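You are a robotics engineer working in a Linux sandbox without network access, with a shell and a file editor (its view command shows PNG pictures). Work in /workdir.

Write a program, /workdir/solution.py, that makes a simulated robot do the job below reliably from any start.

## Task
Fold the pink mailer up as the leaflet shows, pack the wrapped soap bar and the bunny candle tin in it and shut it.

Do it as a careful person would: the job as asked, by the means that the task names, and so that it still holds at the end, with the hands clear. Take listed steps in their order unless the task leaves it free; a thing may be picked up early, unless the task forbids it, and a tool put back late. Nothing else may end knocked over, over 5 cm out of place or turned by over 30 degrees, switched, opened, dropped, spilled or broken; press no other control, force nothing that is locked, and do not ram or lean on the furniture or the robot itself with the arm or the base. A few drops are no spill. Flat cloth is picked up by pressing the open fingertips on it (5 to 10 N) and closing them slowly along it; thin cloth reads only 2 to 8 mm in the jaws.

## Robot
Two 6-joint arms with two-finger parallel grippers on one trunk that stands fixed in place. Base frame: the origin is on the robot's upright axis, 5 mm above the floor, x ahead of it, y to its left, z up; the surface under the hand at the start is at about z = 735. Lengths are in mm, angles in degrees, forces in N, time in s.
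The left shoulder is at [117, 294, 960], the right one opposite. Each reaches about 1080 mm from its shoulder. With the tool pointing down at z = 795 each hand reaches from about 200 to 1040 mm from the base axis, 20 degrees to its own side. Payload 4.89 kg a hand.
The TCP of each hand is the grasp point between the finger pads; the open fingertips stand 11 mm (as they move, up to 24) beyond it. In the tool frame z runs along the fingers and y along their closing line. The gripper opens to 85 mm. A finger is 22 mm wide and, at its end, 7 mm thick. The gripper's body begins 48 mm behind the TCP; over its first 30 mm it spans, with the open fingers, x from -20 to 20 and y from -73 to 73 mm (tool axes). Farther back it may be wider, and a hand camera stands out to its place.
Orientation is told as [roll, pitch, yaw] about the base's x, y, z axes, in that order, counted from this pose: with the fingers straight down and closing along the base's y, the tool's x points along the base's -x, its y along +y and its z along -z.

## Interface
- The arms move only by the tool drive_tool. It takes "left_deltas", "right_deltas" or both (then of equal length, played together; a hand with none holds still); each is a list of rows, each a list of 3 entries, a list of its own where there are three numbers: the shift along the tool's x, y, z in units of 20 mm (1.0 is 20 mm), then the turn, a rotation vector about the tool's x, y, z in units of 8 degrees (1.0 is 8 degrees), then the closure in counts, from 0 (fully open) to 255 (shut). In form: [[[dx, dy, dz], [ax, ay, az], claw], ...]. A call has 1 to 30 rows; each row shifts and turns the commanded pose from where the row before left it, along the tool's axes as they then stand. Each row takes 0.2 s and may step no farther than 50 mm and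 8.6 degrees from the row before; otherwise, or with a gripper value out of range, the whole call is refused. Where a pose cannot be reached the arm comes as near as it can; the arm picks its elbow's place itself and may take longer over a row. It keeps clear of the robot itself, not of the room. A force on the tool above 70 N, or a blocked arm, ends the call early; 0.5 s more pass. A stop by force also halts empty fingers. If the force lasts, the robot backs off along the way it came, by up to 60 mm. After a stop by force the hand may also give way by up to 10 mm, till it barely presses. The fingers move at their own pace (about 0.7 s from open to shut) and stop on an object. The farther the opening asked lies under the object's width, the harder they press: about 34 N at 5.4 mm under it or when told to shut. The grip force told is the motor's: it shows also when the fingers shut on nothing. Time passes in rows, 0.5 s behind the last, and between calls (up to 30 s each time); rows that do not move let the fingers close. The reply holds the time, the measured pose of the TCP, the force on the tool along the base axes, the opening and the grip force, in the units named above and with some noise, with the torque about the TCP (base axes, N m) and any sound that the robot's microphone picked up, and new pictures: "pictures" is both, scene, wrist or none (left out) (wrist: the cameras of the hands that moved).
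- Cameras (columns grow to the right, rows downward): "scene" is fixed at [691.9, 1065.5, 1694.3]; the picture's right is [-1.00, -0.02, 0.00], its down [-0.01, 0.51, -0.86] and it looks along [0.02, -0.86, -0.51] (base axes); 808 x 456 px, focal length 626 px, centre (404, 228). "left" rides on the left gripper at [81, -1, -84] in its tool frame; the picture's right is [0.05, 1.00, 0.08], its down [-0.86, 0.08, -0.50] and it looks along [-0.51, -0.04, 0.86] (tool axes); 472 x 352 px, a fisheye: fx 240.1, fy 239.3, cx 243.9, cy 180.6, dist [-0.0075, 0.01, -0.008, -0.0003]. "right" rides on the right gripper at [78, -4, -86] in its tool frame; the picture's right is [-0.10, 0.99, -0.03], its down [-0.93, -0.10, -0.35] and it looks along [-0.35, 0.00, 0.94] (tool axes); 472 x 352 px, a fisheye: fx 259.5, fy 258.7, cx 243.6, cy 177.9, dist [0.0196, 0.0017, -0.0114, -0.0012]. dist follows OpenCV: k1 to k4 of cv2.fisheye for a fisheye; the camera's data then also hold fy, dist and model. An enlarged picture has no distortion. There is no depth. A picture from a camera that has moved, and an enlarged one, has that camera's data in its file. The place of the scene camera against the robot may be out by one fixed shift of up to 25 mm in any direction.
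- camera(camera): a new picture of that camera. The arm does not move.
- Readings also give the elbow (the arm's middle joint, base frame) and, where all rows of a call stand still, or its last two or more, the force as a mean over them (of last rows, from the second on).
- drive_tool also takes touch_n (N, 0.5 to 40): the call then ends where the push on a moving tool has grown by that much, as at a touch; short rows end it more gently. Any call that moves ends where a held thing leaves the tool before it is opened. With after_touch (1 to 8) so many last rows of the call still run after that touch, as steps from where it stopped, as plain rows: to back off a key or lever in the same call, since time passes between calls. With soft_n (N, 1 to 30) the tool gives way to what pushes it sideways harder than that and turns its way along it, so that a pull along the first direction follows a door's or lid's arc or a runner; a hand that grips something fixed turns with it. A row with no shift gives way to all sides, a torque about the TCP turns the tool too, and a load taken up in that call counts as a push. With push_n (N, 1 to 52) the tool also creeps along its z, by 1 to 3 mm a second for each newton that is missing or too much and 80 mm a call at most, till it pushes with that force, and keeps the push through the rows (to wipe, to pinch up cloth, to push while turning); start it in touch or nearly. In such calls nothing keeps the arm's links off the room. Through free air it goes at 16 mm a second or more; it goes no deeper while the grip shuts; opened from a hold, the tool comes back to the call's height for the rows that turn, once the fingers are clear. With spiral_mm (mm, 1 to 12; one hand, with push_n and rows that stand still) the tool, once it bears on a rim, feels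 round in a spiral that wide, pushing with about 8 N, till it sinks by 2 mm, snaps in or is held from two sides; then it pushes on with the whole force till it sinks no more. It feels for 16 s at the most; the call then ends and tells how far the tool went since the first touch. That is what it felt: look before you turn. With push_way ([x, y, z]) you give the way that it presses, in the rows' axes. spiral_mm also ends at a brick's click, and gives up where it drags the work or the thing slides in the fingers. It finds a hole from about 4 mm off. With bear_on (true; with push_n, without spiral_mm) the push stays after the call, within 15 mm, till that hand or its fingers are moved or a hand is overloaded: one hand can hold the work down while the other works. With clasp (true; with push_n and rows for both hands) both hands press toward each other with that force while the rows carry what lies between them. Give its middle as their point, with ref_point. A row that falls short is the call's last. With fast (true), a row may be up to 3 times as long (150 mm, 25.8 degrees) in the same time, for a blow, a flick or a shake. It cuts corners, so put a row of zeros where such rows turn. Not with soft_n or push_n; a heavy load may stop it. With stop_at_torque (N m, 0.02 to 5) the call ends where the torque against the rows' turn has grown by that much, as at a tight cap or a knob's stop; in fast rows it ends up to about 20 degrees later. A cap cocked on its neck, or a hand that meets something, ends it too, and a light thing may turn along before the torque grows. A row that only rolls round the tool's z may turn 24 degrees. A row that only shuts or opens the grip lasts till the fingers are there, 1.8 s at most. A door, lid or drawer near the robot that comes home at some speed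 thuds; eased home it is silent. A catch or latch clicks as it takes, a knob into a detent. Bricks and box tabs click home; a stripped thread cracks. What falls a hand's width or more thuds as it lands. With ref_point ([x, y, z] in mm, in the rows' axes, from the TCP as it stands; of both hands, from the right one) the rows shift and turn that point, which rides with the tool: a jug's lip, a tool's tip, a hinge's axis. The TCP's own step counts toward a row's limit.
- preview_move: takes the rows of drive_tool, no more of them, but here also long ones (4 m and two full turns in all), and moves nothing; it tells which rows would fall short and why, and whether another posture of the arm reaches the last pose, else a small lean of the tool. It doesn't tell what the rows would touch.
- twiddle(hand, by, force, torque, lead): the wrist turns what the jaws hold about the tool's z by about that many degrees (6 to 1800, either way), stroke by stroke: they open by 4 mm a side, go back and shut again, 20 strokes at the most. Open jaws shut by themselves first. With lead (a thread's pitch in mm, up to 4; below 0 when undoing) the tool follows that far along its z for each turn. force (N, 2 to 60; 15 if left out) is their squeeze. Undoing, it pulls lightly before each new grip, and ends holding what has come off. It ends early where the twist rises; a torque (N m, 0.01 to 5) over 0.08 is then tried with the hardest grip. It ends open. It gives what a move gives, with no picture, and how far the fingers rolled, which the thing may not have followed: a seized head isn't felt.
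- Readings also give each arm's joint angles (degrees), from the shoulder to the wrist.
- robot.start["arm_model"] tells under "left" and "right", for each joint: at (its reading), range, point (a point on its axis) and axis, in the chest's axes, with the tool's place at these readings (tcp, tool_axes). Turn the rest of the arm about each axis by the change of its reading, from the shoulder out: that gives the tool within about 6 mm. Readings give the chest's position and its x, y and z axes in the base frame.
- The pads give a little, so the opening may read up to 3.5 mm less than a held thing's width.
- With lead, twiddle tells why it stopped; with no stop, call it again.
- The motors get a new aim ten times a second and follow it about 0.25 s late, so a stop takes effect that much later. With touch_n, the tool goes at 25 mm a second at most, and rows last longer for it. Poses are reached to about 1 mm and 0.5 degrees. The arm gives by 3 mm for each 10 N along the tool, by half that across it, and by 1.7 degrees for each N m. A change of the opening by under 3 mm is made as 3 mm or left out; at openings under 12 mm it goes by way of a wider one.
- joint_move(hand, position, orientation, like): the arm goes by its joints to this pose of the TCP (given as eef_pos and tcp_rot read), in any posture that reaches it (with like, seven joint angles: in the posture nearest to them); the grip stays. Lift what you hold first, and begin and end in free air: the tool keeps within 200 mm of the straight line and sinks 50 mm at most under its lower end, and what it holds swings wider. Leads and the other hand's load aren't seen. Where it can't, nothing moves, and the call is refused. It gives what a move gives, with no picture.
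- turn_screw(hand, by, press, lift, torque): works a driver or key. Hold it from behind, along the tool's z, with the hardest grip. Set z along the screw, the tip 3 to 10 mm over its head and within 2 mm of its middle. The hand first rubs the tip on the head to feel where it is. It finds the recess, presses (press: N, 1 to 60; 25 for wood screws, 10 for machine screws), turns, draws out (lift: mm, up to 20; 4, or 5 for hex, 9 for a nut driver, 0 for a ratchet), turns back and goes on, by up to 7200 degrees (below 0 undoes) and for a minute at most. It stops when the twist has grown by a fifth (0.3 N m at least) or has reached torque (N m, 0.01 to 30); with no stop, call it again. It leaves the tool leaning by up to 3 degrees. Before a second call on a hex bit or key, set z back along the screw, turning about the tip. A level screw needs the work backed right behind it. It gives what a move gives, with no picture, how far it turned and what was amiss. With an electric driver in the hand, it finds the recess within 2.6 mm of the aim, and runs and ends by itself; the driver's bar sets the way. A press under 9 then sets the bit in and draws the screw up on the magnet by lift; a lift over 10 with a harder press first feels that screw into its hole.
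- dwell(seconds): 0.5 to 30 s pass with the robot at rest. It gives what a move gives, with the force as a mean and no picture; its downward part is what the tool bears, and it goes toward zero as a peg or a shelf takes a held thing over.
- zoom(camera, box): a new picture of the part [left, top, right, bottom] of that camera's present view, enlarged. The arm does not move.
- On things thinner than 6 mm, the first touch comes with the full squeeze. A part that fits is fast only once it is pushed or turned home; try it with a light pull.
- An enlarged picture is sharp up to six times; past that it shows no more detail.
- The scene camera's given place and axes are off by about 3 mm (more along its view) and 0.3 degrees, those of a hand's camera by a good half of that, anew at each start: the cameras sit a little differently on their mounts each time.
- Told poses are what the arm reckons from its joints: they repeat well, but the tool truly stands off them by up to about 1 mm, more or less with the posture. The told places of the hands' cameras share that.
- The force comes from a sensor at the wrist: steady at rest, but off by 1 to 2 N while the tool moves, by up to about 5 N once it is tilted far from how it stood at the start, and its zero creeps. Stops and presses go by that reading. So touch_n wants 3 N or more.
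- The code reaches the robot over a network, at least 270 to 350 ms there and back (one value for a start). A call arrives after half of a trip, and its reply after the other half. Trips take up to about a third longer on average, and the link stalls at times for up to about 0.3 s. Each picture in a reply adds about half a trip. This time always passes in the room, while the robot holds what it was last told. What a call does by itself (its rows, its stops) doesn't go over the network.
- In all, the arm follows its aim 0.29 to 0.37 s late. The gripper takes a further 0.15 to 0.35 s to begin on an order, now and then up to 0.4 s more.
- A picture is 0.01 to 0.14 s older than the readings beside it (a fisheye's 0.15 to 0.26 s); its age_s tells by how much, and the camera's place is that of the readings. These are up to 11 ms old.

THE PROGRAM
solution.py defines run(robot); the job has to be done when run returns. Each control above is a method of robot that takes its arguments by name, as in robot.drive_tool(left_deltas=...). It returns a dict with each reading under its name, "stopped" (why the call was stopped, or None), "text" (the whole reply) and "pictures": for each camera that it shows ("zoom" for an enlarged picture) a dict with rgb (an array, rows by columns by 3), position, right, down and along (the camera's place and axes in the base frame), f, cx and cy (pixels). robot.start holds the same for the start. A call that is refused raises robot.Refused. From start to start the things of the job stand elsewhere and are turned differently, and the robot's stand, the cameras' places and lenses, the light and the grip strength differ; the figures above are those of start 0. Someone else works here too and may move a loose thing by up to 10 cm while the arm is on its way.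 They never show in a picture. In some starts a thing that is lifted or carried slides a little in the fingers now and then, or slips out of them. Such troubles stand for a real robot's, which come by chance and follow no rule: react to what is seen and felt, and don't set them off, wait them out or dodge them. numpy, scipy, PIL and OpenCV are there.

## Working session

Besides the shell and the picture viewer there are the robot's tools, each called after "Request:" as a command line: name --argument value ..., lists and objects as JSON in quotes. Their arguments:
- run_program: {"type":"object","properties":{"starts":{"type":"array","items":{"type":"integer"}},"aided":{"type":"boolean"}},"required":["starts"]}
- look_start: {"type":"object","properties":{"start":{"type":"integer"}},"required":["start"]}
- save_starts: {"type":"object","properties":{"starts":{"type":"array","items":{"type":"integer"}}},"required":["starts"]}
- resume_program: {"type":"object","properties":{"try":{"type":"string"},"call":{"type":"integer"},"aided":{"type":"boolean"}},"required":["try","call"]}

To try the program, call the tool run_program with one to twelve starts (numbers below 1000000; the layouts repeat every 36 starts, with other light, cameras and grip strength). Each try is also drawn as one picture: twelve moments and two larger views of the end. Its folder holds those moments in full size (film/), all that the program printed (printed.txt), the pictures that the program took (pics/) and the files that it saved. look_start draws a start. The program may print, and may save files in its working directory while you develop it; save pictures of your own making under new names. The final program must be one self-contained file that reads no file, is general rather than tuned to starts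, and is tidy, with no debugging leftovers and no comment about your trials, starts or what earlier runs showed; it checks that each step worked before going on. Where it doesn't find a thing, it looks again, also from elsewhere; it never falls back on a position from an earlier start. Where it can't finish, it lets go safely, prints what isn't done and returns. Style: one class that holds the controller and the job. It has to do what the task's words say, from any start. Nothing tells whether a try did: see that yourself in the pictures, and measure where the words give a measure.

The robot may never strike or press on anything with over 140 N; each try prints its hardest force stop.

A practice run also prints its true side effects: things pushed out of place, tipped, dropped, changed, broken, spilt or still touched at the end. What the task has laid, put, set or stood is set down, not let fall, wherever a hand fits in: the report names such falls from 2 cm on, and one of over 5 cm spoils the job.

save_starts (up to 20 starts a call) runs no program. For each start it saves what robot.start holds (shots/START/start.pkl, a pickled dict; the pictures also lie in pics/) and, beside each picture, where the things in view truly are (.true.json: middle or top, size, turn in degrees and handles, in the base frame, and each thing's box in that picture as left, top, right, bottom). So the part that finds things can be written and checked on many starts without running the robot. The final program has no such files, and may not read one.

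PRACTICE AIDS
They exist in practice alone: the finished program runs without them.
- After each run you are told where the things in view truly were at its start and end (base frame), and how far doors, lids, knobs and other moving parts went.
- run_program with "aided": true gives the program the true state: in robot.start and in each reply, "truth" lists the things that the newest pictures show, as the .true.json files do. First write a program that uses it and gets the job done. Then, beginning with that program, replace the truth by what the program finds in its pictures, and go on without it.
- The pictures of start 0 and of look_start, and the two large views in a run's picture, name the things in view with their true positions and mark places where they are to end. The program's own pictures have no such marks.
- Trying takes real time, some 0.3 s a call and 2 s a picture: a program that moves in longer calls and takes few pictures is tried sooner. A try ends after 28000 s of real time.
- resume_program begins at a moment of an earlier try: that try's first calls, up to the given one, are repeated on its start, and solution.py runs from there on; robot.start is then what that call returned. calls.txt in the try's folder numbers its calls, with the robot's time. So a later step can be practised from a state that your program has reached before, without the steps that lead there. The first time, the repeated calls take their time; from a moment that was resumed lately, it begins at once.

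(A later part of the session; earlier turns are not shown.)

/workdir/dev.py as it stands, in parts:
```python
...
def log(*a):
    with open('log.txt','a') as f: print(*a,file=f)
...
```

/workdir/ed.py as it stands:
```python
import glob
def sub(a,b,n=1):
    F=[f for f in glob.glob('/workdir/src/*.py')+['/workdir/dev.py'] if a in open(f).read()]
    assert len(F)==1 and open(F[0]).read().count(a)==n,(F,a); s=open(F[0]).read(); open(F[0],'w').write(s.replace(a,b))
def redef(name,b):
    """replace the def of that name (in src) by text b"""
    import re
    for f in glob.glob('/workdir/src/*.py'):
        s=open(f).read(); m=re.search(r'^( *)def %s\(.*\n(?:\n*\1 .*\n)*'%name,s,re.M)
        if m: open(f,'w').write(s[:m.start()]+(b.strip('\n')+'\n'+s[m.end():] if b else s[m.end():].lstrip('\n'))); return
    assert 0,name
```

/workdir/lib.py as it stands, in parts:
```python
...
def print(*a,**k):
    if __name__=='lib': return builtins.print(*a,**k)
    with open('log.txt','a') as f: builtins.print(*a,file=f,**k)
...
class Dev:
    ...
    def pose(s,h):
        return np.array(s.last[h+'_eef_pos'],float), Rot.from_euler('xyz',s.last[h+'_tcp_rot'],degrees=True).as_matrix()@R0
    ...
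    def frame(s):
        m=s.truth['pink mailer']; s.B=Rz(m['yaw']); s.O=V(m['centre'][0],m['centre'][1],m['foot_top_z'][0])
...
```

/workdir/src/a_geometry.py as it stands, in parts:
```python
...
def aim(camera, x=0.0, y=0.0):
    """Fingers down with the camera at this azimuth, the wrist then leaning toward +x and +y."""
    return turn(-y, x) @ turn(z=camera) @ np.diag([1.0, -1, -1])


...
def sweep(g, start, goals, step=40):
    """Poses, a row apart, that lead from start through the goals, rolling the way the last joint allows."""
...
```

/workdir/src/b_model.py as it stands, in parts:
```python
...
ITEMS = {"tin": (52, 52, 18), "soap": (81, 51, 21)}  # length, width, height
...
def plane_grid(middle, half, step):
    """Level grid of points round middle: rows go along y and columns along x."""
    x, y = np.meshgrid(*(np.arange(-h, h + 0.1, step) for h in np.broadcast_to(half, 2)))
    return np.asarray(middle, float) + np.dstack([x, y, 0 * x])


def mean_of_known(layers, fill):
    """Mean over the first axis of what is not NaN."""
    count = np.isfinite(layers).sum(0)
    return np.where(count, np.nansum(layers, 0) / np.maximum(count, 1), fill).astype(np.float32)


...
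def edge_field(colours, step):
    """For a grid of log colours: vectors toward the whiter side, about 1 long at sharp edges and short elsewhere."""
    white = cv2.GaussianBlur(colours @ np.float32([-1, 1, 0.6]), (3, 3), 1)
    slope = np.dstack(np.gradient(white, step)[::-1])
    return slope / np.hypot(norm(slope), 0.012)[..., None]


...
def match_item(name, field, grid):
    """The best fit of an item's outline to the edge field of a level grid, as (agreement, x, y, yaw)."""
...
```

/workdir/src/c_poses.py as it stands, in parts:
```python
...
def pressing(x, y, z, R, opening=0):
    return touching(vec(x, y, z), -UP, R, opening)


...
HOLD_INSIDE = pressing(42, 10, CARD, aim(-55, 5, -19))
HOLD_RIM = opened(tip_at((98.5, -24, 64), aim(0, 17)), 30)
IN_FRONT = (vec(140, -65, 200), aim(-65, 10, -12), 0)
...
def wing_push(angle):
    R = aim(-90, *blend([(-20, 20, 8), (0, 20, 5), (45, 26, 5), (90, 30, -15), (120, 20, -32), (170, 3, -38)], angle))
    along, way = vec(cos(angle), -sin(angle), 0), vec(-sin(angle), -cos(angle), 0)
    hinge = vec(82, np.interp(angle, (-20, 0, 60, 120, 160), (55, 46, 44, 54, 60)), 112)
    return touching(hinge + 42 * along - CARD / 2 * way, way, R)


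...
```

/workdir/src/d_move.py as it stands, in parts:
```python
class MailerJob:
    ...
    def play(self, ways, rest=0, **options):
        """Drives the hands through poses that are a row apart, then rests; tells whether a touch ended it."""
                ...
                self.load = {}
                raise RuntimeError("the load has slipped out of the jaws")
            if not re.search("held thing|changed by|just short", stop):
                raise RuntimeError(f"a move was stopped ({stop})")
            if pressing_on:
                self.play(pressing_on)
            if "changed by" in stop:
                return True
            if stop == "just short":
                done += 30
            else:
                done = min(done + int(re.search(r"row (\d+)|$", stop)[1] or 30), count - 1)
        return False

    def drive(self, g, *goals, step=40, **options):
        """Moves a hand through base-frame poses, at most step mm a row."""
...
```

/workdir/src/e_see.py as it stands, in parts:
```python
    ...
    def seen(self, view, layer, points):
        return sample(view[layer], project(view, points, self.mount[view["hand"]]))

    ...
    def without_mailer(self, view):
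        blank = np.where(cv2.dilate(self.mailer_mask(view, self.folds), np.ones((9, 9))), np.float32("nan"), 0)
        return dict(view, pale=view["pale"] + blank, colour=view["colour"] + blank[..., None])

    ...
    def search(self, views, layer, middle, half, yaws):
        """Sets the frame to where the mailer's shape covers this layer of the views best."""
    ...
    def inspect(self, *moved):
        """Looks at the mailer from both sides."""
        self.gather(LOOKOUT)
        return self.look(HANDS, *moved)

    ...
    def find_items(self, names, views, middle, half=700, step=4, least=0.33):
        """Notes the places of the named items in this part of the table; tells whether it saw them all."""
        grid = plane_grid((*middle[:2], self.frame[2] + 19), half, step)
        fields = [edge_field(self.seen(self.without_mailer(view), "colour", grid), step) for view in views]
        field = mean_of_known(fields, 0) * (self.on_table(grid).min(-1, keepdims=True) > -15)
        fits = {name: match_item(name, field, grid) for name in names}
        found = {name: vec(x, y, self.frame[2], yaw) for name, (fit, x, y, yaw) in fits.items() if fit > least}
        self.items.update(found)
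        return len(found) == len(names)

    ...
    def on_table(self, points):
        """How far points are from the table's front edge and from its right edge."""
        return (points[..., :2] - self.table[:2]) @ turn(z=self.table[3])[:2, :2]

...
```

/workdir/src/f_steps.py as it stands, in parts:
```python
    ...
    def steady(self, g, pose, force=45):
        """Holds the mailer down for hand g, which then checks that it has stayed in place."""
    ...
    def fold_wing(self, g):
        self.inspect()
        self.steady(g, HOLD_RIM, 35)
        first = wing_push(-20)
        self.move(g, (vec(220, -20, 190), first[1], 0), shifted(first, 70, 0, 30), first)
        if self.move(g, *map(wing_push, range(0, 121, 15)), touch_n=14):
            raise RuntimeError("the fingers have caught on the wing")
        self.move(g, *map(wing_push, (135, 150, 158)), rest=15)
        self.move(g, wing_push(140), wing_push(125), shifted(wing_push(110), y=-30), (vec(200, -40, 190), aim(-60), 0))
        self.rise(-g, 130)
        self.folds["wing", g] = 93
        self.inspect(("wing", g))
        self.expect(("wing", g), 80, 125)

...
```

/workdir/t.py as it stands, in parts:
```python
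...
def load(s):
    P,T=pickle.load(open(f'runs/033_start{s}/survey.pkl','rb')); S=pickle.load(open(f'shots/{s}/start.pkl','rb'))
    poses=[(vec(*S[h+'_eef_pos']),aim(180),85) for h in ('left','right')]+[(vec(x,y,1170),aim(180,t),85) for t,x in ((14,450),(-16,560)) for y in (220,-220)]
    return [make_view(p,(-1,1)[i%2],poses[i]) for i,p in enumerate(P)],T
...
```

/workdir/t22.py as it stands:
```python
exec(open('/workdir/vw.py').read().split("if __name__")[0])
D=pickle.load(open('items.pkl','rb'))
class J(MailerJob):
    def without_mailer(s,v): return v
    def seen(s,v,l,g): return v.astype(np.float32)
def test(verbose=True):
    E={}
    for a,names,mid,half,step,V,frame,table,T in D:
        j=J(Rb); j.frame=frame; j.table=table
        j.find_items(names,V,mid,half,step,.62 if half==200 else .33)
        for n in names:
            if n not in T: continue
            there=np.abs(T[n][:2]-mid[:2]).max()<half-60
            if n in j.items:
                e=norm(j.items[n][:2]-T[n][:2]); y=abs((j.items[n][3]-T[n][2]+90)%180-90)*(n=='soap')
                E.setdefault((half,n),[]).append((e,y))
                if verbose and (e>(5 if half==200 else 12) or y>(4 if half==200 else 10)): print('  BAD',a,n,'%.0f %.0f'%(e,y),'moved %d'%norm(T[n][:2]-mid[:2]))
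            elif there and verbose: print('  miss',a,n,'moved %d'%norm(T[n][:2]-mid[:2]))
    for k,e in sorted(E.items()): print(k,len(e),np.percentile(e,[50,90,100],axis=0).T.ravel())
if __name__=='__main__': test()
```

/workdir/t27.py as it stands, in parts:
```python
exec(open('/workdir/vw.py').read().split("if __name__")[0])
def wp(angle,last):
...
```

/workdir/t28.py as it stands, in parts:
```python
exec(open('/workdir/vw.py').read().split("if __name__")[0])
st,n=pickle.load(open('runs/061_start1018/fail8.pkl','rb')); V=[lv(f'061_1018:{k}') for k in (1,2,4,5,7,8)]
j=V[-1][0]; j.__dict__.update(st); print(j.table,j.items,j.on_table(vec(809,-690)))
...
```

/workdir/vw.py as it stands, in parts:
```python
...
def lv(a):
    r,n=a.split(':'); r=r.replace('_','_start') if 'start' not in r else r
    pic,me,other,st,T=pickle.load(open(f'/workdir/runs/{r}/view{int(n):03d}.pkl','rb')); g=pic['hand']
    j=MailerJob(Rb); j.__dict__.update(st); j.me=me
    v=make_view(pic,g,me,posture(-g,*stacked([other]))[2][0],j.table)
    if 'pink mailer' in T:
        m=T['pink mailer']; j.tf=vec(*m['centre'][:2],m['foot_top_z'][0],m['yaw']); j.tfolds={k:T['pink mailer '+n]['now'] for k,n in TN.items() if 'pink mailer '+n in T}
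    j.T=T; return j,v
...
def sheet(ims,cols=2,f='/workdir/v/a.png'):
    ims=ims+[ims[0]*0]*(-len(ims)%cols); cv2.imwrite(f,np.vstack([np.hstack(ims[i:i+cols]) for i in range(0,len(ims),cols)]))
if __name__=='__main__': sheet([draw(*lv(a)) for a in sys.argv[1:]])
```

```bash
cd /workdir && cat src/b_model*
```

```text
# ---------------------------------------------------------------- the mailer

CARD = 2.8
HALF_WIDTH, HALF_DEPTH, WALL, LID = 93.2, 51.5, 63.0, 99.5
BLANK_MIDDLE = vec(0, 50, 0)
ITEMS = {"tin": (52, 52, 18), "soap": (81, 51, 21)}  # length, width, height
MAP_MIDDLE, MAP_HALF, MAP_STEP = (700, 0), (600, 1000), 10


def make_panels():
    """name: (parent, point on the hinge, hinge axis, outline in the flat blank)."""
    def whole(half):
        return np.array(half + [(-x, y) for x, y in half[::-1]], float)

    panels = {
        "base": (None, None, None, whole([(93.2, -51.5), (93.2, 51.5)])),
        "front": ("base", (0, -51.5), (-1, 0), whole([(5, -105), (10.5, -114.3), (90.6, -114.3), (90.6, -51.5)])),
        "back": ("base", (0, 51.5), (1, 0), whole([(90.6, 51.5), (90.6, 114.5)])),
        "lid": ("back", (0, 114.5), (1, 0), whole([(82.6, 114.5), (82.6, 214)])),
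        "tuck": ("lid", (0, 214), (1, 0),
                 whole([(77.5, 214), (77.5, 249), (75.8, 257.2), (71, 264.4), (64, 269.1), (55.5, 270.8)]))}
    ear = np.array([(89.9, 54.8), (133.5, 54.8), (137.4, 58.7), (137.4, 96.5), (112.5, 111), (89.9, 112.5)])
    for g in HANDS:
        for name, parent, hinge, outline in (
                ("front ear", "front", 89.9, ear * (1, -1)),
                ("back ear", "back", 89.9, ear),
                ("outer", "base", 93.2, [(93.2, -53), (156.3, -53), (156.3, 53), (93.2, 53)]),
                ("rim", ("outer", g), 156.3, [(156.3, -48.8), (163.2, -48.5), (163.2, 48.5), (156.3, 48.8)]),
                ("inner", ("rim", g), 163.2, [(163.2, -48.5), (224, -45.7), (224, -9.5), (227, -8), (227, 8),
                                              (224, 9.5), (224, 45.7), (163.2, 48.5)]),
                ("wing", "lid", 82, [(82, 117.3), (91, 118.3), (100, 122), (109, 128), (118, 136), (127, 147),
                                     (136, 159.3), (136, 188.5), (82, 207.7)])):
            panels[name, g] = (parent, (g * hinge, 0), (0, -g), np.array(outline) * (g, 1))
    return panels


PANELS = make_panels()


def make_edge_samples():
    """Points along both faces' outlines: their panel's index, their place and the outline's direction."""
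    samples = []
    for index, (_, _, _, outline) in enumerate(PANELS.values()):
        for a, b in zip(outline, np.roll(outline, -1, 0)):
            n = int(norm(b - a) / 6)
            samples += [(index, *(a + (b - a) * (i + 0.5) / n), z, *((b - a) / norm(b - a)), 0)
                        for i in range(n) for z in (-CARD / 2, CARD / 2)]
    samples = np.array(samples)
    return samples[:, 0].astype(int), samples[:, 1:4], samples[:, 4:]


EDGE_PANEL, EDGE_POINT, EDGE_WAY = make_edge_samples()


def panel_frames(frame, folds):
    """name: (rotation, shift) that take a flat panel to its place, for these fold angles."""
    frames = {"base": (turn(z=frame[3]), frame[:3] + UP * CARD / 2)}
    for name, (parent, hinge, axis, _) in PANELS.items():
        if parent:
            R, t = frames[parent]
            Q, h = turn(*(vec(*axis) * folds.get(name, 0))), vec(*hinge, 0)
            frames[name] = (R @ Q, t + R @ (h - Q @ h))
    return frames


def folded(frame, folds, panel, points):
    """Places of points of the flat blank that lie on the panels with these indices."""
    R, t = (np.array(part)[panel] for part in zip(*panel_frames(frame, folds).values()))
    return np.einsum("nij,nj->ni", R, points) + t


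def silhouette(frame, folds, to_pixels, shape):
    """Mask of the mailer in a picture of this shape."""
    mask = np.zeros(shape[:2], np.uint8)
    for name, (R, t) in panel_frames(frame, folds).items():
        corners = PANELS[name][3]
        steps = np.linspace(0, 1, 4, endpoint=False)[:, None]
        ring = (corners[:, None] + steps * (np.roll(corners, -1, 0) - corners)[:, None]).reshape(-1, 2)
        for z in np.linspace(-CARD / 2, CARD / 2, 4):
            pixels = to_pixels(ring @ R[:, :2].T + t + z * R[:, 2])
            cv2.fillPoly(mask, [np.round(pixels * 16).astype(np.int32)], 1, shift=4)
    return mask


# ---------------------------------------------------------------- pictures

def project(view, points, mount=np.zeros(6)):
    """Pixels of base-frame points; mount corrects the camera's place and turn, in the tool's axes."""
    axes = turn(*view["tool"] @ mount[3:]) @ np.column_stack([view["right"], view["down"], view["along"]])
    x, y, z = np.moveaxis((points - view["position"] - view["tool"] @ mount[:3]) @ axes, -1, 0)
    if view.get("model") == "fisheye":
        r = np.hypot(x, y) + 1e-9
        angle = np.minimum(np.arctan2(r, z), 1.4)
        scale = angle * np.polyval([*view["dist"][::-1], 1], angle ** 2) / r
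    else:
        scale = 1 / np.maximum(z, 1)
    return np.stack([view["cx"] + view["f"] * scale * x,
                     view["cy"] + view.get("fy", view["f"]) * scale * y], -1)


def sample(image, pixels):
    """Values of a float image at an array (rows, columns, 2) of pixels; NaN outside it."""
    return cv2.remap(image, pixels.astype(np.float32), None, cv2.INTER_LINEAR, borderValue=(np.nan,) * 4)


def make_view(picture, g, pose, other_arm, table):
    """Adds layers to a hand's picture; they are NaN on the robot.

    colour: log colours. pale: 0 on wood, 1 on white things and on lit card.
    card: like pale, but 1 on card in the shade too, and NaN on the room's floor in front of the table.
    Two more have no NaN. white: higher on white things than on card. cut: high on the card's thin white edges.
    """
    rgb = cv2.GaussianBlur(picture["rgb"].astype(np.float32), (0, 0), 0.7)
    black = (rgb[..., 0] < 0.33 * np.percentile(rgb[..., 0], 70)) & (rgb[..., 0] < 1.5 * rgb[..., 1] + 8)
    hidden = ndimage.binary_opening(black, np.ones((4, 4))).astype(np.uint8)
    p, R, opening = pose
    view = dict(picture, hand=g, tool=R)
    for side in (-1, 1):
        finger = np.array([(x, side * (opening / 2 + y), tip_length(opening) - z)
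                           for x in (-12, 12) for y, z in ((-1, -1), (9, -1), (14, 7), (32, 50), (-1, 50))])
        cv2.fillConvexPoly(hidden, cv2.convexHull(project(view, p + finger @ R.T).astype(np.int32)), 1)
    for ball, radius in zip(other_arm, BALL_RADII):
        sight = ball - view["position"]
        if sight @ view["along"] > 0.3 * norm(sight):
            cv2.circle(hidden, project(view, ball).astype(int).tolist(), int(view["f"] * radius / norm(sight)), 1, -1)
    colour = np.log(rgb + 6)
    view["white"] = 1.2 * colour[..., 1] - colour[..., 0]
    colour[ndimage.binary_dilation(hidden, iterations=4)] = np.nan
    red, yellow = colour[..., 0] - colour[..., 1], colour[..., 1] - colour[..., 2]
    white = min(np.nanpercentile(yellow, 2), 0.08)
    wood = np.median(np.append(yellow[yellow > white + 0.13], white + 0.25))
    pale = ((wood - yellow) / (wood - white)).astype(np.float32)
    bright = colour[..., 1] > np.median(np.append(colour[pale < 0.3, 1], 5)) - 0.35
    reddest_wood = np.percentile(np.append(red[(pale < 0.3) & bright], 0.3), 90)
    shaded = ((red - 0.96 * reddest_wood - 0.68 * yellow + 0.3 * wood + 0.095) / 0.15).astype(np.float32)
    card = np.maximum(pale, np.minimum(shaded, 1))
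    if table is not None:
        ring = [(min(5, 1500 * cos(a)), 500 + 1500 * sin(a), 0) for a in range(0, 360, 2)]
        cv2.fillPoly(card, [project(view, located(table, ring)).astype(np.int32)], np.nan)
    return dict(view, colour=colour, pale=pale, card=card,
                cut=np.clip(5 * ndimage.black_tophat(np.nan_to_num(red), 9) - 0.15, 0, 0.6))


def plane_grid(middle, half, step):
    """Level grid of points round middle: rows go along y and columns along x."""
    x, y = np.meshgrid(*(np.arange(-h, h + 0.1, step) for h in np.broadcast_to(half, 2)))
    return np.asarray(middle, float) + np.dstack([x, y, 0 * x])


def mean_of_known(layers, fill):
    """Mean over the first axis of what is not NaN."""
    count = np.isfinite(layers).sum(0)
    return np.where(count, np.nansum(layers, 0) / np.maximum(count, 1), fill).astype(np.float32)


def match_edges(view, mount, frame, folds, reach):
    """Pairs the mailer's predicted outline with the card's edge in the picture, up to reach mm away.

    Returns the indices of the edge samples that found a partner, the partners' pixels, the outward
    normals scaled to mm a pixel, and how many samples should have been in sight.
    """
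    points = folded(frame, folds, EDGE_PANEL, EDGE_POINT)
    pixels = project(view, points, mount)
    way = project(view, folded(frame, folds, EDGE_PANEL, EDGE_POINT + EDGE_WAY), mount) - pixels
    normal = way[:, ::-1] * (1, -1) / (norm(way)[:, None] + 1e-9)
    mask = silhouette(frame, folds, lambda q: 4 * project(view, q, mount), 4 * np.array(view["pale"].shape))
    cover = sample(mask.astype(np.float32), 4 * (pixels[:, None] + vec(-4, -0.5, 0.5, 4)[:, None] * normal[:, None]))
    ahead = (cover[:, 2] + cover[:, 3] < 0.5) & (cover[:, 0] > 0.5)
    behind = (cover[:, 0] + cover[:, 1] < 0.5) & (cover[:, 3] > 0.5)
    normal[behind] *= -1
    index = np.flatnonzero(ahead | behind)
    if not len(index):
        return index, pixels[:0], normal[:0], 0
    pixels, normal = pixels[index], normal[index]
    scale = norm(points[index] - view["position"]) / view["f"]
    along = np.arange(-40, 40.1, 0.5)
    profile = sample(view["card"], pixels[:, None] + along[:, None] * normal[:, None])
    kernel = np.r_[np.ones(7), 0, -np.ones(7)] / 7
    step = ndimage.correlate1d(np.clip(profile, -0.1, 1.1), kernel, axis=1)
    in_sight = np.isfinite(step[:, len(along) // 2])
    away = np.abs(along) * scale[:, None] / (reach + 1.5 * scale[:, None])
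    step = np.nan_to_num(step) * (away < 1) * (1 - 0.3 * away)
    best = np.clip(step.argmax(1), 8, len(along) - 9)
    found = in_sight & (step.max(1) > 0.25)
    near = np.take_along_axis(profile, best[:, None] + np.arange(-8, 9), 1)
    inside, outside = near[:, :4].mean(1, keepdims=True), near[:, -4:].mean(1, keepdims=True)
    share = np.clip((near[:, 4:-4] - outside) / np.maximum(inside - outside, 0.1), 0.15, 0.85)
    offset = along[best] + (share - 0.5).sum(1) * 0.5 / 0.7
    found &= np.isfinite(offset)
    partners = pixels + offset[:, None] * normal
    return index[found], partners[found], (normal * scale[:, None])[found], in_sight.sum()


def sharp_steps(layer):
    """What is left of a layer above each row's ground level when gentle slopes, such as glare, are taken out."""
    slope = np.gradient(cv2.GaussianBlur(layer, (0, 0), 1), axis=1)
    steps = np.cumsum(np.where(np.abs(slope) > 0.01, slope, 0), 1)
    return steps - np.percentile(steps, 10, axis=1, keepdims=True)


def edge_field(colours, step):
    """For a grid of log colours: vectors toward the whiter side, about 1 long at sharp edges and short elsewhere."""
    white = cv2.GaussianBlur(colours @ np.float32([-1, 1, 0.6]), (3, 3), 1)
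    slope = np.dstack(np.gradient(white, step)[::-1])
    return slope / np.hypot(norm(slope), 0.012)[..., None]


def item_outlines(name, guesses):
    """Points and inward normals round an item's top, for rows of (x, y, yaw, length, width)."""
    points = normals = np.array([(cos(a), sin(a)) for a in np.arange(3.75, 360, 7.5)])
    sizes = guesses[:, None, [3, 3]]
    if name == "soap":
        points = points / np.abs(points).max(1, keepdims=True)
        normals, sizes = np.trunc(points), guesses[:, None, 3:]
    c, s = cos(guesses[:, 2]), sin(guesses[:, 2])
    spin = np.moveaxis([[c, s], [-s, c]], -1, 0)
    return guesses[:, None, :2] + points * sizes / 2 @ spin, -normals @ spin


def match_item(name, field, grid):
    """The best fit of an item's outline to the edge field of a level grid, as (agreement, x, y, yaw)."""
    step, size = grid[0, 1, 0] - grid[0, 0, 0], vec(*ITEMS[name][:2])
    inflow = -np.gradient(field[..., 0], axis=1) - np.gradient(field[..., 1], axis=0)
    reach = round(54 / step)
    yaws = range(0, 180, 10) if name == "soap" else [0]
    shapes = np.array([(0, 0, yaw, *scale * size) for yaw in yaws for scale in (0.92, 1, 1.08)])
    rings = np.int32(16 * (item_outlines(name, shapes - (0, 0, 0, step, step))[0] / step + reach))
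    rough = np.array([cv2.filter2D(inflow, -1, cv2.fillPoly(np.zeros((2 * reach + 1,) * 2), [ring], 1, shift=4))
                      for ring in rings])
    best = rough.max(0)
    peaks = best * (best == ndimage.maximum_filter(best, round(20 / step)))
    nudges = vec(0.6, 0.6, 1, 1, 1) * list(product((0, -1, 1), repeat=5))
    fits = []
    for rank, (row, column) in enumerate(zip(*np.unravel_index(np.argsort(-peaks, None)[:6], peaks.shape))):
        guess = vec(*grid[row, column, :2], *shapes[rough[:, row, column].argmax(), 2:])
        for stride in (3, 3, 1.5, 1.5, 0.7):
            guesses = guess + stride * nudges
            guesses[:, 3:] = np.clip(guesses[:, 3:], 0.86 * size, 1.14 * size)
            points, normals = item_outlines(name, guesses)
            inward = (sample(field, (points - grid[0, 0, :2]) / step) * normals).sum(-1)
            agreement = (np.fmax(inward, 0) ** 3).mean(1)
            guess = guesses[agreement.argmax()]
        fits.append((agreement.max() - 0.03 * rank, *guess[:3]))
    return max(fits)
```

```bash
cd /workdir && export OMP_NUM_THREADS=1 OPENBLAS_NUM_THREADS=1 && cat vw.py && cat > t29.py <<'E'
exec(open('/workdir/vw.py').read().split("if __name__")[0])
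st,n=pickle.load(open('runs/061_start1018/fail8.pkl','rb')); V=[lv(f'061_1018:{k}') for k in (1,2,4,5,7,8)]
j=V[-1][0]; j.__dict__.update(st)
grid=plane_grid((809,-690,j.frame[2]+19),80,4)
for _,v in V:
    c=np.exp(j.seen(v,'colour',grid))-6
    print(v['hand'],np.isfinite(c).mean(),np.nanpercentile(c.reshape(-1,3),[10,50,90],axis=0).ravel())
grid=plane_grid((*j.frame[:2],j.frame[2]+19),700,4)
for sel in ([0,1,2,3,4,5],[0,2,4],[1,3,5],[0],[2],[4]):
    fields=[edge_field(j.seen(j.without_mailer(V[i][1]),'colour',grid),4) for i in sel]
    f=mean_of_known(fields,0)*(j.on_table(grid).min(-1,keepdims=True)>-15)
    print(sel,[np.round(match_item(n,f,grid),2).tolist() for n in ITEMS])
E
python3 t29.py
```

```text
# vw.py out run:call ... : pictures with the truth outline (green) and paleness
import pickle,glob,sys,os
exec(''.join(open(f).read() for f in sorted(glob.glob('/workdir/src/[a-f]*.py'))))
np.set_printoptions(precision=1,suppress=True,linewidth=200)
TN={'front':'front wall','back':'back wall','lid':'lid','tuck':'tuck flap'}
for g in HANDS: TN.update({(k,g):NAME[g]+' '+v for k,v in {'front ear':'front ear','back ear':'back ear','outer':'outer wall','rim':'wall top','inner':'inner wall','wing':'lid wing'}.items()})
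class Rb: start=pickle.load(open('/workdir/shots/4/start.pkl','rb'))
def lv(a):
    r,n=a.split(':'); r=r.replace('_','_start') if 'start' not in r else r
    pic,me,other,st,T=pickle.load(open(f'/workdir/runs/{r}/view{int(n):03d}.pkl','rb')); g=pic['hand']
    j=MailerJob(Rb); j.__dict__.update(st); j.me=me
    v=make_view(pic,g,me,posture(-g,*stacked([other]))[2][0],j.table)
    if 'pink mailer' in T:
        m=T['pink mailer']; j.tf=vec(*m['centre'][:2],m['foot_top_z'][0],m['yaw']); j.tfolds={k:T['pink mailer '+n]['now'] for k,n in TN.items() if 'pink mailer '+n in T}
    j.T=T; return j,v
def draw(j,v):
    im=cv2.resize(v['rgb'][:,:,::-1]//np.where(np.isnan(v['pale']),2,1)[...,None].astype(np.uint8),None,fx=1.5,fy=1.5,interpolation=cv2.INTER_CUBIC)
    m=silhouette(j.frame,j.folds,lambda q:1.5*project(v,q,j.mount[v['hand']])+.25,im.shape); im[(cv2.dilate(m,np.ones((3,3)))>m)&(np.indices(m.shape).sum(0)%2==0)]=(0,255,0); return im
def sheet(ims,cols=2,f='/workdir/v/a.png'):
    ims=ims+[ims[0]*0]*(-len(ims)%cols); cv2.imwrite(f,np.vstack([np.hstack(ims[i:i+cols]) for i in range(0,len(ims),cols)]))
if __name__=='__main__': sheet([draw(*lv(a)) for a in sys.argv[1:]])
1 0.35633551457465795 [174.4 154.6  98.3 179.8 160.7 105.7 185.3 168.5 115. ]
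-1 0.01189767995240928 [253.3 251.9 175.8 254.  253.1 176.9 254.5 254.  178.7]
1 0.1207614515169542 [147.5 129.   78.9 151.5 132.7  82.1 157.7 138.9  88.4]
-1 1.0 [251.7 225.2 148.8 254.  243.1 164.5 254.8 254.3 188.1]
1 1.0 [157.2 138.2  86.7 168.1 148.7  96.1 180.1 162.4 109.4]
-1 0.8483045806067817 [252.4 244.6 165.6 254.3 253.8 178.1 254.9 254.8 208. ]
[0, 1, 2, 3, 4, 5] [[0.49, 806.86, -682.26, 0.0], [0.23, 711.28, -104.0, 107.0]]
[0, 2, 4] [[0.85, 805.54, -682.68, 6.7], [0.68, 711.34, -104.0, 107.0]]
[1, 3, 5] [[0.38, 806.86, -680.46, -2.3], [0.25, 808.66, -681.76, 90.0]]
[0] [[0.38, 927.76, -426.2, 4.5], [0.39, 948.66, -423.1, 1.5]]
[2] [[0.43, 716.24, -116.06, 0.8], [0.68, 711.76, -104.48, 107.0]]
[4] [[0.86, 805.96, -682.2, 4.5], [0.7, 711.28, -103.16, 107.8]]
```

```bash
cd /workdir && export OMP_NUM_THREADS=1 OPENBLAS_NUM_THREADS=1 && cat > t29.py <<'E'
exec(open('/workdir/vw.py').read().split("if __name__")[0])
st,n=pickle.load(open('runs/061_start1018/fail8.pkl','rb')); V=[lv(f'061_1018:{k}') for k in (1,2,4,5,7,8)]
j=V[-1][0]; j.__dict__.update(st)
grid=plane_grid((711,-104,j.frame[2]+19),60,4)
for _,v in V:
    c=np.exp(j.seen(v,'colour',grid))-6
    print(v['hand'],np.isfinite(c).mean(),np.nanpercentile(c.reshape(-1,3),[10,50,90],axis=0).ravel())
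grid=plane_grid((711,-104,j.frame[2]+19),150,1)
sheet([np.clip(np.exp(np.nan_to_num(j.seen(v,'colour',grid)))-6,0,255)[...,::-1].astype(np.uint8) for _,v in V],3)
E
python3 t29.py
```

```text
1 0.1696149843912591 [191.6 179.5 128.4 200.5 195.5 144.9 202.6 204.2 158.8]
-1 1.0 [253.2 253.1 203.7 254.3 254.4 222.7 254.9 254.9 254.4]
1 0.9833506763787722 [178.9 167.3 121.7 193.5 187.9 140.5 212.8 214.1 213.6]
-1 0.011446409989594173 [253.5 253.9 228.7 254.  254.3 234.6 254.5 254.8 243.2]
1 1.0 [182.8 169.9 125.4 196.9 190.7 143.2 216.4 218.  217.8]
-1 1.0 [253.5 253.5 219.7 254.4 254.4 237.1 254.9 254.9 254.3]
```

View /workdir/v/a.png

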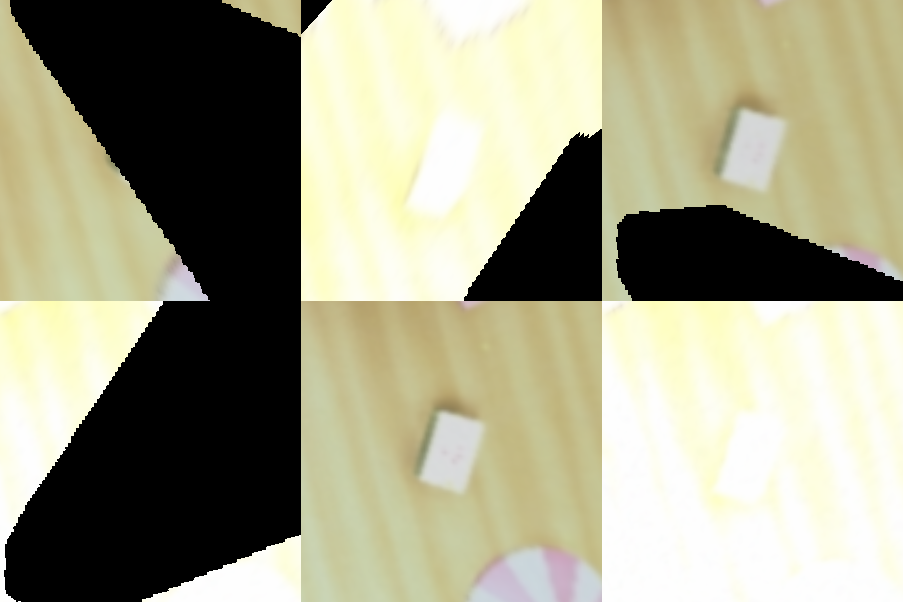

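```bash
cd /workdir && export OMP_NUM_THREADS=1 OPENBLAS_NUM_THREADS=1 && cat > e1.py <<'E'
from ed import *
sub('''        fields = [edge_field(self.seen(self.without_mailer(view), "colour", grid), step) for view in views]
        field = mean_of_known(fields, 0) * (self.on_table(grid).min(-1, keepdims=True) > -15)
''','''        colours = np.array([self.seen(self.without_mailer(view), "colour", grid) for view in views])
        fields = [edge_field(colour, step) for colour in colours]
        overexposed = ndimage.binary_erosion(colours[..., 1:2] > np.log(250), np.ones((1, 5, 5, 1)))
        field = mean_of_known(np.where(overexposed, np.nan, fields), mean_of_known(fields, 0))
        field *= self.on_table(grid).min(-1, keepdims=True) > -15
''')
sub('''            if stop == "just short":
                done += 30
            else:
                done = min(done + int(re.search(r"row (\\d+)|$", stop)[1] or 30), count - 1)
''','''            if stop == "just short":
                done += 30
            else:
                done = min(done + int(re.search(r"row (\\d+)|$", stop)[1] or 30), count - 1)
            if done < count:
                return self.play({g: sweep(g, self.pose[g], way[done:]) for g, way in ways.items()}, **options)
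''')
sub('(120, 20, -32), (170, 3, -38)], angle))','(120, 20, -32), (170, 15, -38)], angle))')
sub('''HOLD_RIM = opened''','''HOLD_CORNER = pressing(54, -36, 65, aim(-67), 72)
HOLD_RIM = opened''')
sub('''        self.inspect()
        self.steady(g, HOLD_RIM, 35)''','''        self.inspect()
        self.steady(g, HOLD_CORNER, 48)''')
E
python3 e1.py && cat > t29.py <<'E'
exec(open('/workdir/vw.py').read().split("if __name__")[0])
st,n=pickle.load(open('runs/061_start1018/fail8.pkl','rb')); V=[lv(f'061_1018:{k}') for k in (1,2,4,5,7,8)]
j=V[-1][0]; j.__dict__.update(st); j.items={}
print(j.find_items(ITEMS,[v for _,v in V],j.frame),j.items)
E
python3 t29.py; python3 t22.py; ls runs/061_start1038/*.pkl | grep -v view; RETRY=2 ./mk 99 061_start1038 13; awk 'length>120' src/*
```

```text
True {'tin': array([ 806. , -680.9,  748.4,    0.8]), 'soap': array([ 711.8, -104. ,  748.4,  107. ])}
  miss 049_start27:237 soap moved 0
  miss 051_start27:228 soap moved 81
  miss 051_start27:232 soap moved 6
  BAD 052_start27:218 soap 7 0 moved 3
  miss 053_start216:235 tin moved 0
  miss 053_start216:240 tin moved 0
  miss 053_start216:250 tin moved 0
  miss 053_start216:260 tin moved 0
  miss 061_start1018:246 soap moved 0
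(200, 'soap') 198 [1.2 2.9 6.5 0.5 1.  2.5]
(200, 'tin') 102 [1.1 2.6 4.8 0.  0.  0. ]
(700, 'soap') 91 [ 3.3  6.2 10.3  0.7  1.7  4.2]
(700, 'tin') 91 [2.9 6.1 9.3 0.  0.  0. ]
runs/061_start1038/fail248.pkl
runs/061_start1038/fail268.pkl
runs/061_start1038/fail286.pkl
runs/061_start1038/fail302.pkl
runs/061_start1038/state0.pkl
runs/061_start1038/state1.pkl
runs/061_start1038/state10.pkl
runs/061_start1038/state11.pkl
runs/061_start1038/state12.pkl
runs/061_start1038/state13.pkl
runs/061_start1038/state2.pkl
runs/061_start1038/state3.pkl
runs/061_start1038/state4.pkl
runs/061_start1038/state5.pkl
runs/061_start1038/state6.pkl
runs/061_start1038/state7.pkl
runs/061_start1038/state8.pkl
runs/061_start1038/state9.pkl
resume 061_start1038 call 237
```

Request:
resume_program --try "061_start1038" --call 237 --aided true

```text
start 1038: the program ran to its end; ended at 703 s after 43 calls; force stops 0; side effects: order soap is still touched; gift mailer front is still touched; picture: runs/062_start1038/film.png
truly, at the start (base frame, mm): pink mailer middle [688.0, -288.0, 739.0], turned 128.0 degrees; wrapped soap bar middle [738.0, -579.0, 748.0], turned -118.0 degrees; pink mailer inside top [685.0, -291.0, 741.0], turned 128.0 degrees; bunny candle tin middle [682.0, 16.0, 747.0], turned 39.0 degrees; pink mailer tuck flap middle [496.0, -436.0, 739.0], turned to -0.0 degrees (shut 90.0, open 0.0); pink mailer lid middle [558.0, -388.0, 739.0], turned to -0.0 degrees (shut 90.0, open 0.0); flowered carousel column middle [697.0, 308.0, 797.0], turned -88.0 degrees; pink mailer left lid wing middle [622.0, -472.0, 739.0], turned to 0.0 degrees (shut 90.0, open 0.0); striped carousel roof middle [823.0, 200.0, 760.0], turned -97.0 degrees; pink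 mailer right lid wing middle [494.0, -305.0, 739.0], turned to 0.0 degrees (shut 90.0, open 0.0); pink mailer right inner wall middle [570.0, -135.0, 739.0], turned to -0.0 degrees (shut 90.0, open 0.0); pink mailer right front ear middle [684.0, -149.0, 739.0], turned to -0.0 degrees (shut 90.0, open 0.0); pink mailer right wall top middle [590.0, -161.0, 739.0], turned to -0.0 degrees (shut 90.0, open 0.0); pink mailer back wall middle [622.0, -339.0, 739.0], turned to -0.0 degrees (shut 90.0, open 0.0); pink mailer right outer wall middle [612.0, -189.0, 739.0], turned to -0.0 degrees (shut 90.0, open 0.0); pink mailer left back ear middle [692.0, -427.0, 739.0], turned to 0.0 degrees (shut 90.0, open 0.0)
truly, at the end (base frame, mm): pink mailer middle [559.0, -166.0, 739.0], turned -102.0 degrees; wrapped soap bar middle [570.0, -132.0, 751.0], turned -12.0 degrees; pink mailer inside top [563.0, -167.0, 741.0], turned -102.0 degrees; bunny candle tin middle [553.0, -205.0, 750.0], turned 28.0 degrees; pink mailer front wall middle [509.0, -155.0, 770.0], turned to 91.2 degrees (shut 90.0, open 0.0); pink mailer left inner wall middle [576.0, -81.0, 771.0], turned to 85.6 degrees (shut 90.0, open 0.0); pink mailer left outer wall middle [578.0, -74.0, 771.0], turned to 89.6 degrees (shut 90.0, open 0.0); pink mailer left wall top middle [577.0, -78.0, 802.0], turned to 93.8 degrees (shut 90.0, open 0.0); pink mailer back wall middle [610.0, -176.0, 771.0], turned to 89.6 degrees (shut 90.0, open 0.0); pink mailer lid middle [610.0, -176.0, 852.0], turned to 0.5 degrees (shut 90.0, open 0.0); pink mailer right inner wall middle [541.0, -250.0, 771.0], turned to 86.5 degrees (shut 90.0, open 0.0); pink mailer right wall top middle [541.0, -254.0, 802.0], turned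 to 92.8 degrees (shut 90.0, open 0.0); pink mailer right outer wall middle [540.0, -257.0, 771.0], turned to 89.6 degrees (shut 90.0, open 0.0); pink mailer left lid wing middle [631.0, -74.0, 852.0], turned to 0.2 degrees (shut 90.0, open 0.0); pink mailer tuck flap middle [596.0, -173.0, 926.0], turned to 30.5 degrees (shut 90.0, open 0.0); pink mailer right lid wing middle [588.0, -279.0, 852.0], turned to 0.1 degrees (shut 90.0, open 0.0)
truly, parts that move: pink mailer tuck flap turns from 90 (shut) to 0 (open) degrees: -0 at the start, -0 to 66.6 on the way, 30.5 at the end; pink mailer lid turns from 90 (shut) to 0 (open) degrees: -0 at the start, -0 to 10.4 on the way, 0.5 at the end; pink mailer left lid wing turns from 90 (shut) to 0 (open) degrees: 0 at the start, 0 to 0.2 on the way, 0.2 at the end; pink mailer right lid wing turns from 90 (shut) to 0 (open) degrees: 0 at the start, 0 to 0.1 on the way, 0.1 at the end; pink mailer right inner wall turns from 90 (shut) to 0 (open) degrees: -0 at the start, -0 to 104.8 on the way, 86.5 at the end; pink mailer right front ear turns from 90 (shut) to 0 (open) degrees: -0 at the start, -19.7 to 161.2 on the way, 89.5 at the end; pink mailer right wall top turns from 90 (shut) to 0 (open) degrees: -0 at the start, -0.7 to 97.8 on the way, 92.8 at the end; pink mailer back wall turns from 90 (shut) to 0 (open) degrees: -0 at the start, -0 to 145 on the way, 89.6 at the end
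Could not fold the lid's right wing: the mailer has shifted.
Could not fold the lid's right wing: the mailer has shifted.
```

```bash
cd /workdir && ./L 1038 13 | head -50
```

```text
## /workdir/runs/062_start1038
== 13 fold the lid's right wing #0 call 237 t0 cpu1 [529.2 -210.6 737.3 -103.2]
#238 gather:725 r e[0 0 0] F[0 0 0] o85 l e[0 1 1] F[1 0 0] o85 B@[35.8 2. 12.7] y130.2 t0 P@[0.4 -0.1 1.7] y0.2 t0 lfe=89 liw=85 low=90 lwt=94 rfe=89 riw=86 row=90 rwt=93 tf=30 W@[-38.4 3.1 13.7] y89.2 t0 
 scan ld 0.35152882150636083
 fit#240 n2 q0.99 ld:0 | P@[0.5 -0.3 1.7] y0.2 t0 lfe=89 liw=85 low=90 lwt=94 rfe=89 riw=86 row=90 rwt=93 tf=30
#241 hold:730 l e[0 0 0] F[0 0 0] o72 bw=90 fw=89 lbe=89 
#243 hold:733 l e[1 2 11] F[3 -1 20] o78 
 ! 244 stopped in row 3 (left hand): the held thing left the tool; the comman
#245 hold:738 l e[1 0 1] F[1 0 4] o78 B@[22.7 5.9 12.7] y130.2 t0 P@[-14.7 3.3 1.7] y0.2 t0 W@[-51.6 7. 13.7] y90.2 t0 
#246 hold:738 l e[2 1 9] F[2 -2 22] o74 B@[17.8 8.9 12.7] y130.2 t0 P@[-19.5 6.3 1.7] y0.2 t0 fw=91 W@[-56.4 10. 13.7] y90.2 t0 
#247 hold:738 l e[2 2 20] F[-4 -7 44] o74 
 scan ld 0.39502565769840486
 fit#248 n1 q0.93 ld:0 | P@[-1.2 -0.2 1.7] y-0.0 t0 bw=90 fw=91 lbe=89 lfe=90 liw=86 low=90 lwt=94 rfe=90 riw=86 row=90 rwt=93
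FAIL 13 RuntimeError('the mailer has shifted')
#249 withdraw:761 l e[0 0 -2] F[0 0 -1] o72 B@[40.5 1.2 12.7] y130.0 t0 P@[3.1 -1.3 1.7] y-0.0 t0 W@[-33.7 2.6 13.7] y90.0 t0 
 scan ld 0.637222385195297
 scan rw 3
 fit#253 n2 q0.98 ld:1 | P@[0.1 -1.1 1.7] y-0.5 t0 lfe=90 liw=86 low=90 lwt=94 rfe=90 riw=86 row=90 rwt=93 tf=30
== 13 fold the lid's right wing #1 call 253 t655 cpu3 [539.2 -197.1 737.3 -102.5]
 scan ld 0.6460459275240338
 fit#256 n2 q0.99 ld:1 | P@[-0.1 -1.1 1.7] y-0.5 t0 lfe=90 liw=86 low=90 lwt=94 rfe=90 riw=86 row=90 rwt=93 tf=30
#259 hold:733 l e[2 1 11] F[2 -2 22] o78 
#260 hold:738 l e[2 3 15] F[0 1 28] o85 
 ! 261 stopped in row 2 (left hand): the held thing left the tool; the comman
#262 hold:738 l e[1 1 3] F[2 0 10] o76 B@[19.5 7.4 12.7] y129.5 t0 P@[-17.9 5.2 1.7] y0.5 t0 W@[-53.7 9.6 13.7] y89.5 t0 
#262 hold:738 l e[1 1 3] F[2 0 10] o76 
#263 hold:738 l e[2 1 14] F[2 -4 34] o74 
 scan ld 0.2739963155971805
 fit#264 n1 q0.97 ld:0 | P@[-0.7 -0.7 1.7] y0.1 t0 bw=90 fw=91 lbe=89 lfe=90 liw=86 low=90 lwt=94 rfe=90 riw=86 row=90 rwt=93
FAIL 13 RuntimeError('the mailer has shifted')
#265 withdraw:761 l e[0 0 -3] F[0 0 0] o72 B@[40. -0.2 12.7] y130.1 t0 P@[2.6 -2.1 1.7] y0.1 t0 
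 scan ld 0.6963186737432241
 scan rw 3
 fit#269 n2 q0.99 ld:1 | P@[0.4 -1.7 1.7] y-0.1 t0 lfe=90 liw=86 low=90 lwt=94 rfe=90 riw=86 row=90 rwt=93 tf=30
== 13 fold the lid's right wing #2 call 269 t684 cpu5 [548.7 -182.9 737.3 -101.9]
 scan ld 0.6856424887871708
 fit#272 n2 q0.97 ld:1 | P@[0.4 -1.6 1.7] y-0.1 t0 lfe=90 liw=86 low=90 lwt=94 rfe=90 riw=86 row=90 rwt=93 tf=30
#275 hold:733 l e[2 1 11] F[1 -1 22] o78 W@[-35.3 3.2 13.7] y88.9 t0 
#276 hold:738 l e[1 2 15] F[0 1 29] o85 
 ! 277 stopped in row 1 (left hand): the held thing left the tool; the comman
#278 hold:738 l e[1 0 3] F[2 -1 11] o76 B@[22.1 7.1 12.7] y129.9 t0 P@[-17.3 4.9 1.7] y-0.1 t0 W@[-52.8 8.7 13.7] y89.9 t0 
#278 hold:738 l e[1 0 3] F[2 -1 11] o76 
#279 hold:738 l e[1 1 14] F[-1 -5 32] o74 B@[20.7 8.8 12.7] y129.9 t0 P@[-18.7 6.7 1.7] y-0.1 t0 W@[-54.2 10.4 13.7] y89.9 t0 
 scan ld 0.30691109171778064
 fit#280 n1 q0.96 ld:0 | P@[-0.6 -0.5 1.7] y-0.3 t0 bw=90 fw=91 lbe=89 lfe=90 liw=86 low=90 lwt=94 rfe=90 riw=86 row=90 rwt=93
FAIL 13 RuntimeError('the mailer has shifted')
END t703 P@[-0.6 -0.5 1.7] y-0.3 t0 bw=90 fw=91 lbe=89 lfe=90 liw=86 low=90 lwt=94 rfe=90 riw=86 row=90 rwt=93
```

View /workdir/runs/062_start1038/film.png

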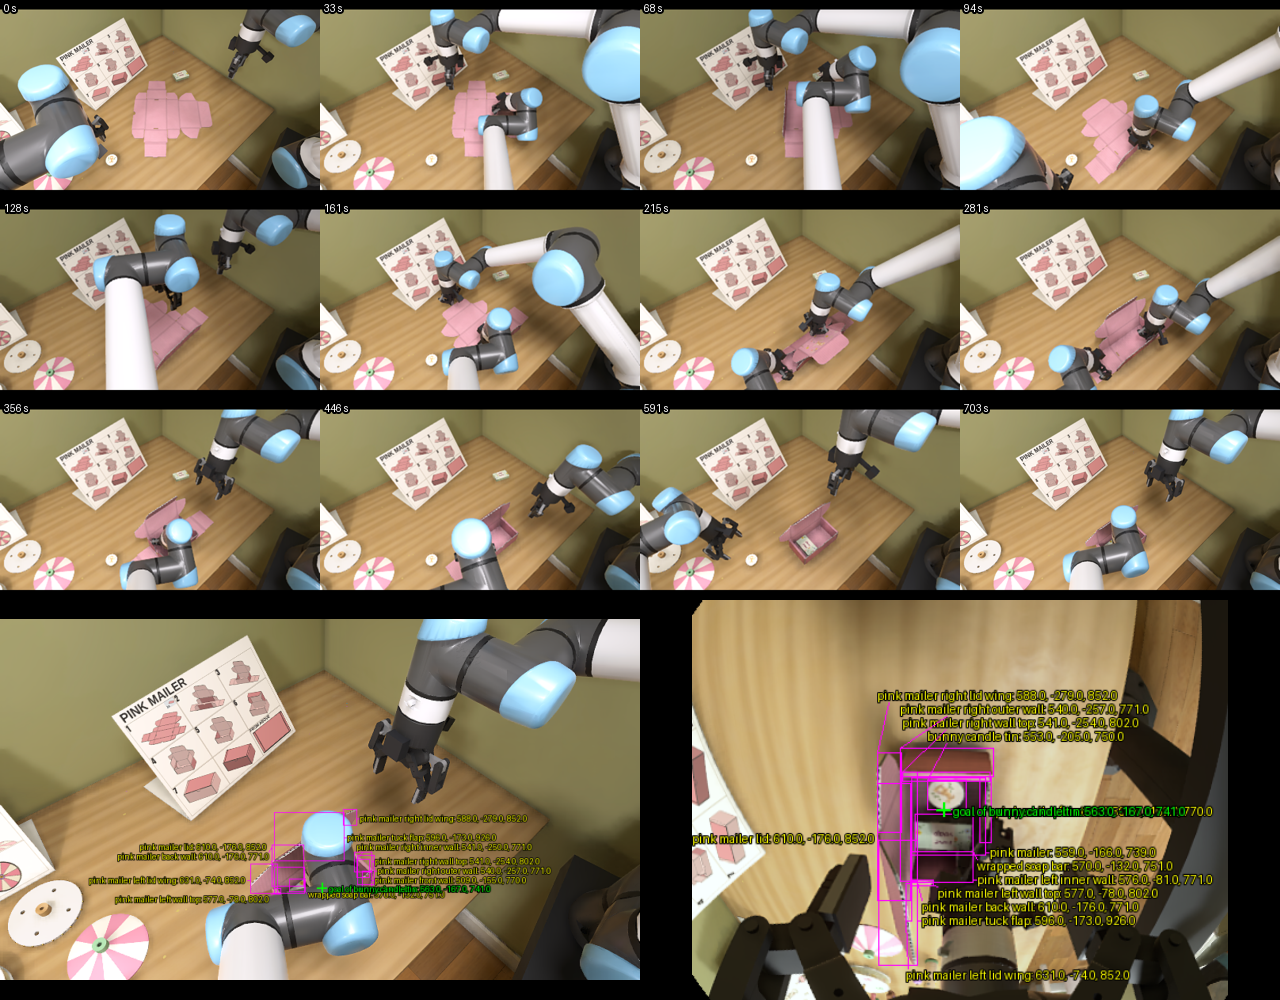

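```bash
cd /workdir && awk '/^== 13/{c++} c==1' runs/061_start1038/log.txt | head -22; for s in 1008 1012 1016 1018 1035 1036 1041 1042 1043; do echo $s; awk '/^== 13/{c=1} /^== 15/{c=0} c==1' runs/061_start$s/log.txt | grep -E "hold|fold_wing" | sed -n '3,6p' | cut -c1-110; done
```

```text
== 13 fold the lid's right wing #0 call 237 t624 cpu24 [ 529.2 -210.6  737.3 -103.2]
#238 gather:722 r e[0 0 0] F[-1  0  0] o85 l e[0 1 0] F[0 0 0] o85  
   scan ld 0.3888646447212849
   fit#240 n2 q0.99 ld:0 | P@[ 0.6 -0.4  1.7] y0.2 t0 lfe=89 liw=85 low=90 lwt=94 rfe=89 riw=86 row=90 rwt=93 tf=30
#241 hold:727 l e[0 0 1] F[0 0 0] o30  
#242 hold:728 l e[0 0 0] F[ 0 -1  0] o30  
#243 hold:730 l e[ 1  1 10] F[ 0 -3 20] o32  
#244 hold:735 l e[ 1  2 16] F[-1 -3 32] o32  
   scan ld 0.587321456323826
   fit#245 n1 q0.98 ld:1 | P@[ 0.3 -1.   1.7] y0.5 t0 bw=90 fw=89 lbe=90 lfe=90 liw=85 low=90 lwt=94 rwt=93 tf=30
#246 fold_wing:1500 r e[0 0 1] F[0 1 0] o0  
     ! 247  stopped in row 8 (right hand): the force on the tool changed by as muc
#248 fold_wing:1501 l e[-1  1  2] F[-6 -2  8] o35 B@[ 41.9 -23.8  12.7] y113.3 t0 P@[  7.3 -16.6   1.7] y-16.7 t0 l=8 W@[-29.4  -0.6  13.7] y72.3 t0 
#248 fold_wing:1501 r e[1 0 0] F[4 1 0] o0  
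FAIL 13 RuntimeError('the fingers have caught on the wing')
#249 withdraw:758 r e[0 0 0] F[-2  0 -2] o0 B@[ 43.3 -29.6  12.7] y110.3 t0 P@[  9.2 -20.2   1.7] y-19.7 t0 l=2 W@[-26.8  -3.   13.7] y70.3 t0 
#250 rise:703 r e[ 0 -1 -1] F[-2  1 -1] o0  
     ! 251  stopped in row 3 (left hand): the held thing left the tool; the comman
#252 withdraw:758 l e[0 0 0] F[ 1 -1  0] o30 P@[ 10.6 -21.9   1.7] y-18.7 t0 W@[-25.3  -4.7  13.7] y70.3 t0 
#253 rise:703 l e[0 0 1] F[1 0 0] o30  
#254 gather:722 r e[0 0 0] F[ 0  0 -1] o85 l e[0 0 0] F[1 0 0] o85  
   scan ld 6
1008
1012
1016
1018
#296 hold:730 l e[1 0 9] F[-2 -1 18] o31  
#297 hold:735 l e[ 1  1 16] F[-3 -1 32] o32  
#299 fold_wing:1500 r e[0 1 1] F[0 0 1] o0  
#300 fold_wing:1501 r e[0 0 1] F[2 1 2] o0 rlw=125 
1035
#246 hold:730 l e[1 1 9] F[-1 -3 23] o31  
#247 hold:735 l e[ 2  2 15] F[-1 -3 34] o31  
#249 fold_wing:1500 r e[0 0 0] F[-1  0  0] o0  
#250 fold_wing:1501 r e[ 1 -1  1] F[2 1 2] o0 rlw=123 
1036
1041
1042
1043awk: fatal: cannot open file `runs/061_start1008/log.txt' for reading: No such file or directory
awk: fatal: cannot open file `runs/061_start1012/log.txt' for reading: No such file or directory
awk: fatal: cannot open file `runs/061_start1016/log.txt' for reading: No such file or directory
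awk: fatal: cannot open file `runs/061_start1036/log.txt' for reading: No such file or directory
awk: fatal: cannot open file `runs/061_start1041/log.txt' for reading: No such file or directory
awk: fatal: cannot open file `runs/061_start1042/log.txt' for reading: No such file or directory
awk: fatal: cannot open file `runs/061_start1043/log.txt' for reading: No such file or directory
```

```bash
cd /workdir && cat > e1.py <<'E'
from ed import *
sub('(120, 20, -32), (170, 15, -38)], angle))','(120, 20, -32), (170, 3, -38)], angle))')
sub('''HOLD_CORNER = pressing(54, -36, 65, aim(-67), 72)
''','')
sub('''self.steady(g, HOLD_CORNER, 48)''','self.steady(g, HOLD_RIM, 52)')
E
python3 e1.py; RETRY=0 ./mk 15 061_start1038 13
```

```text
resume 061_start1038 call 237
```

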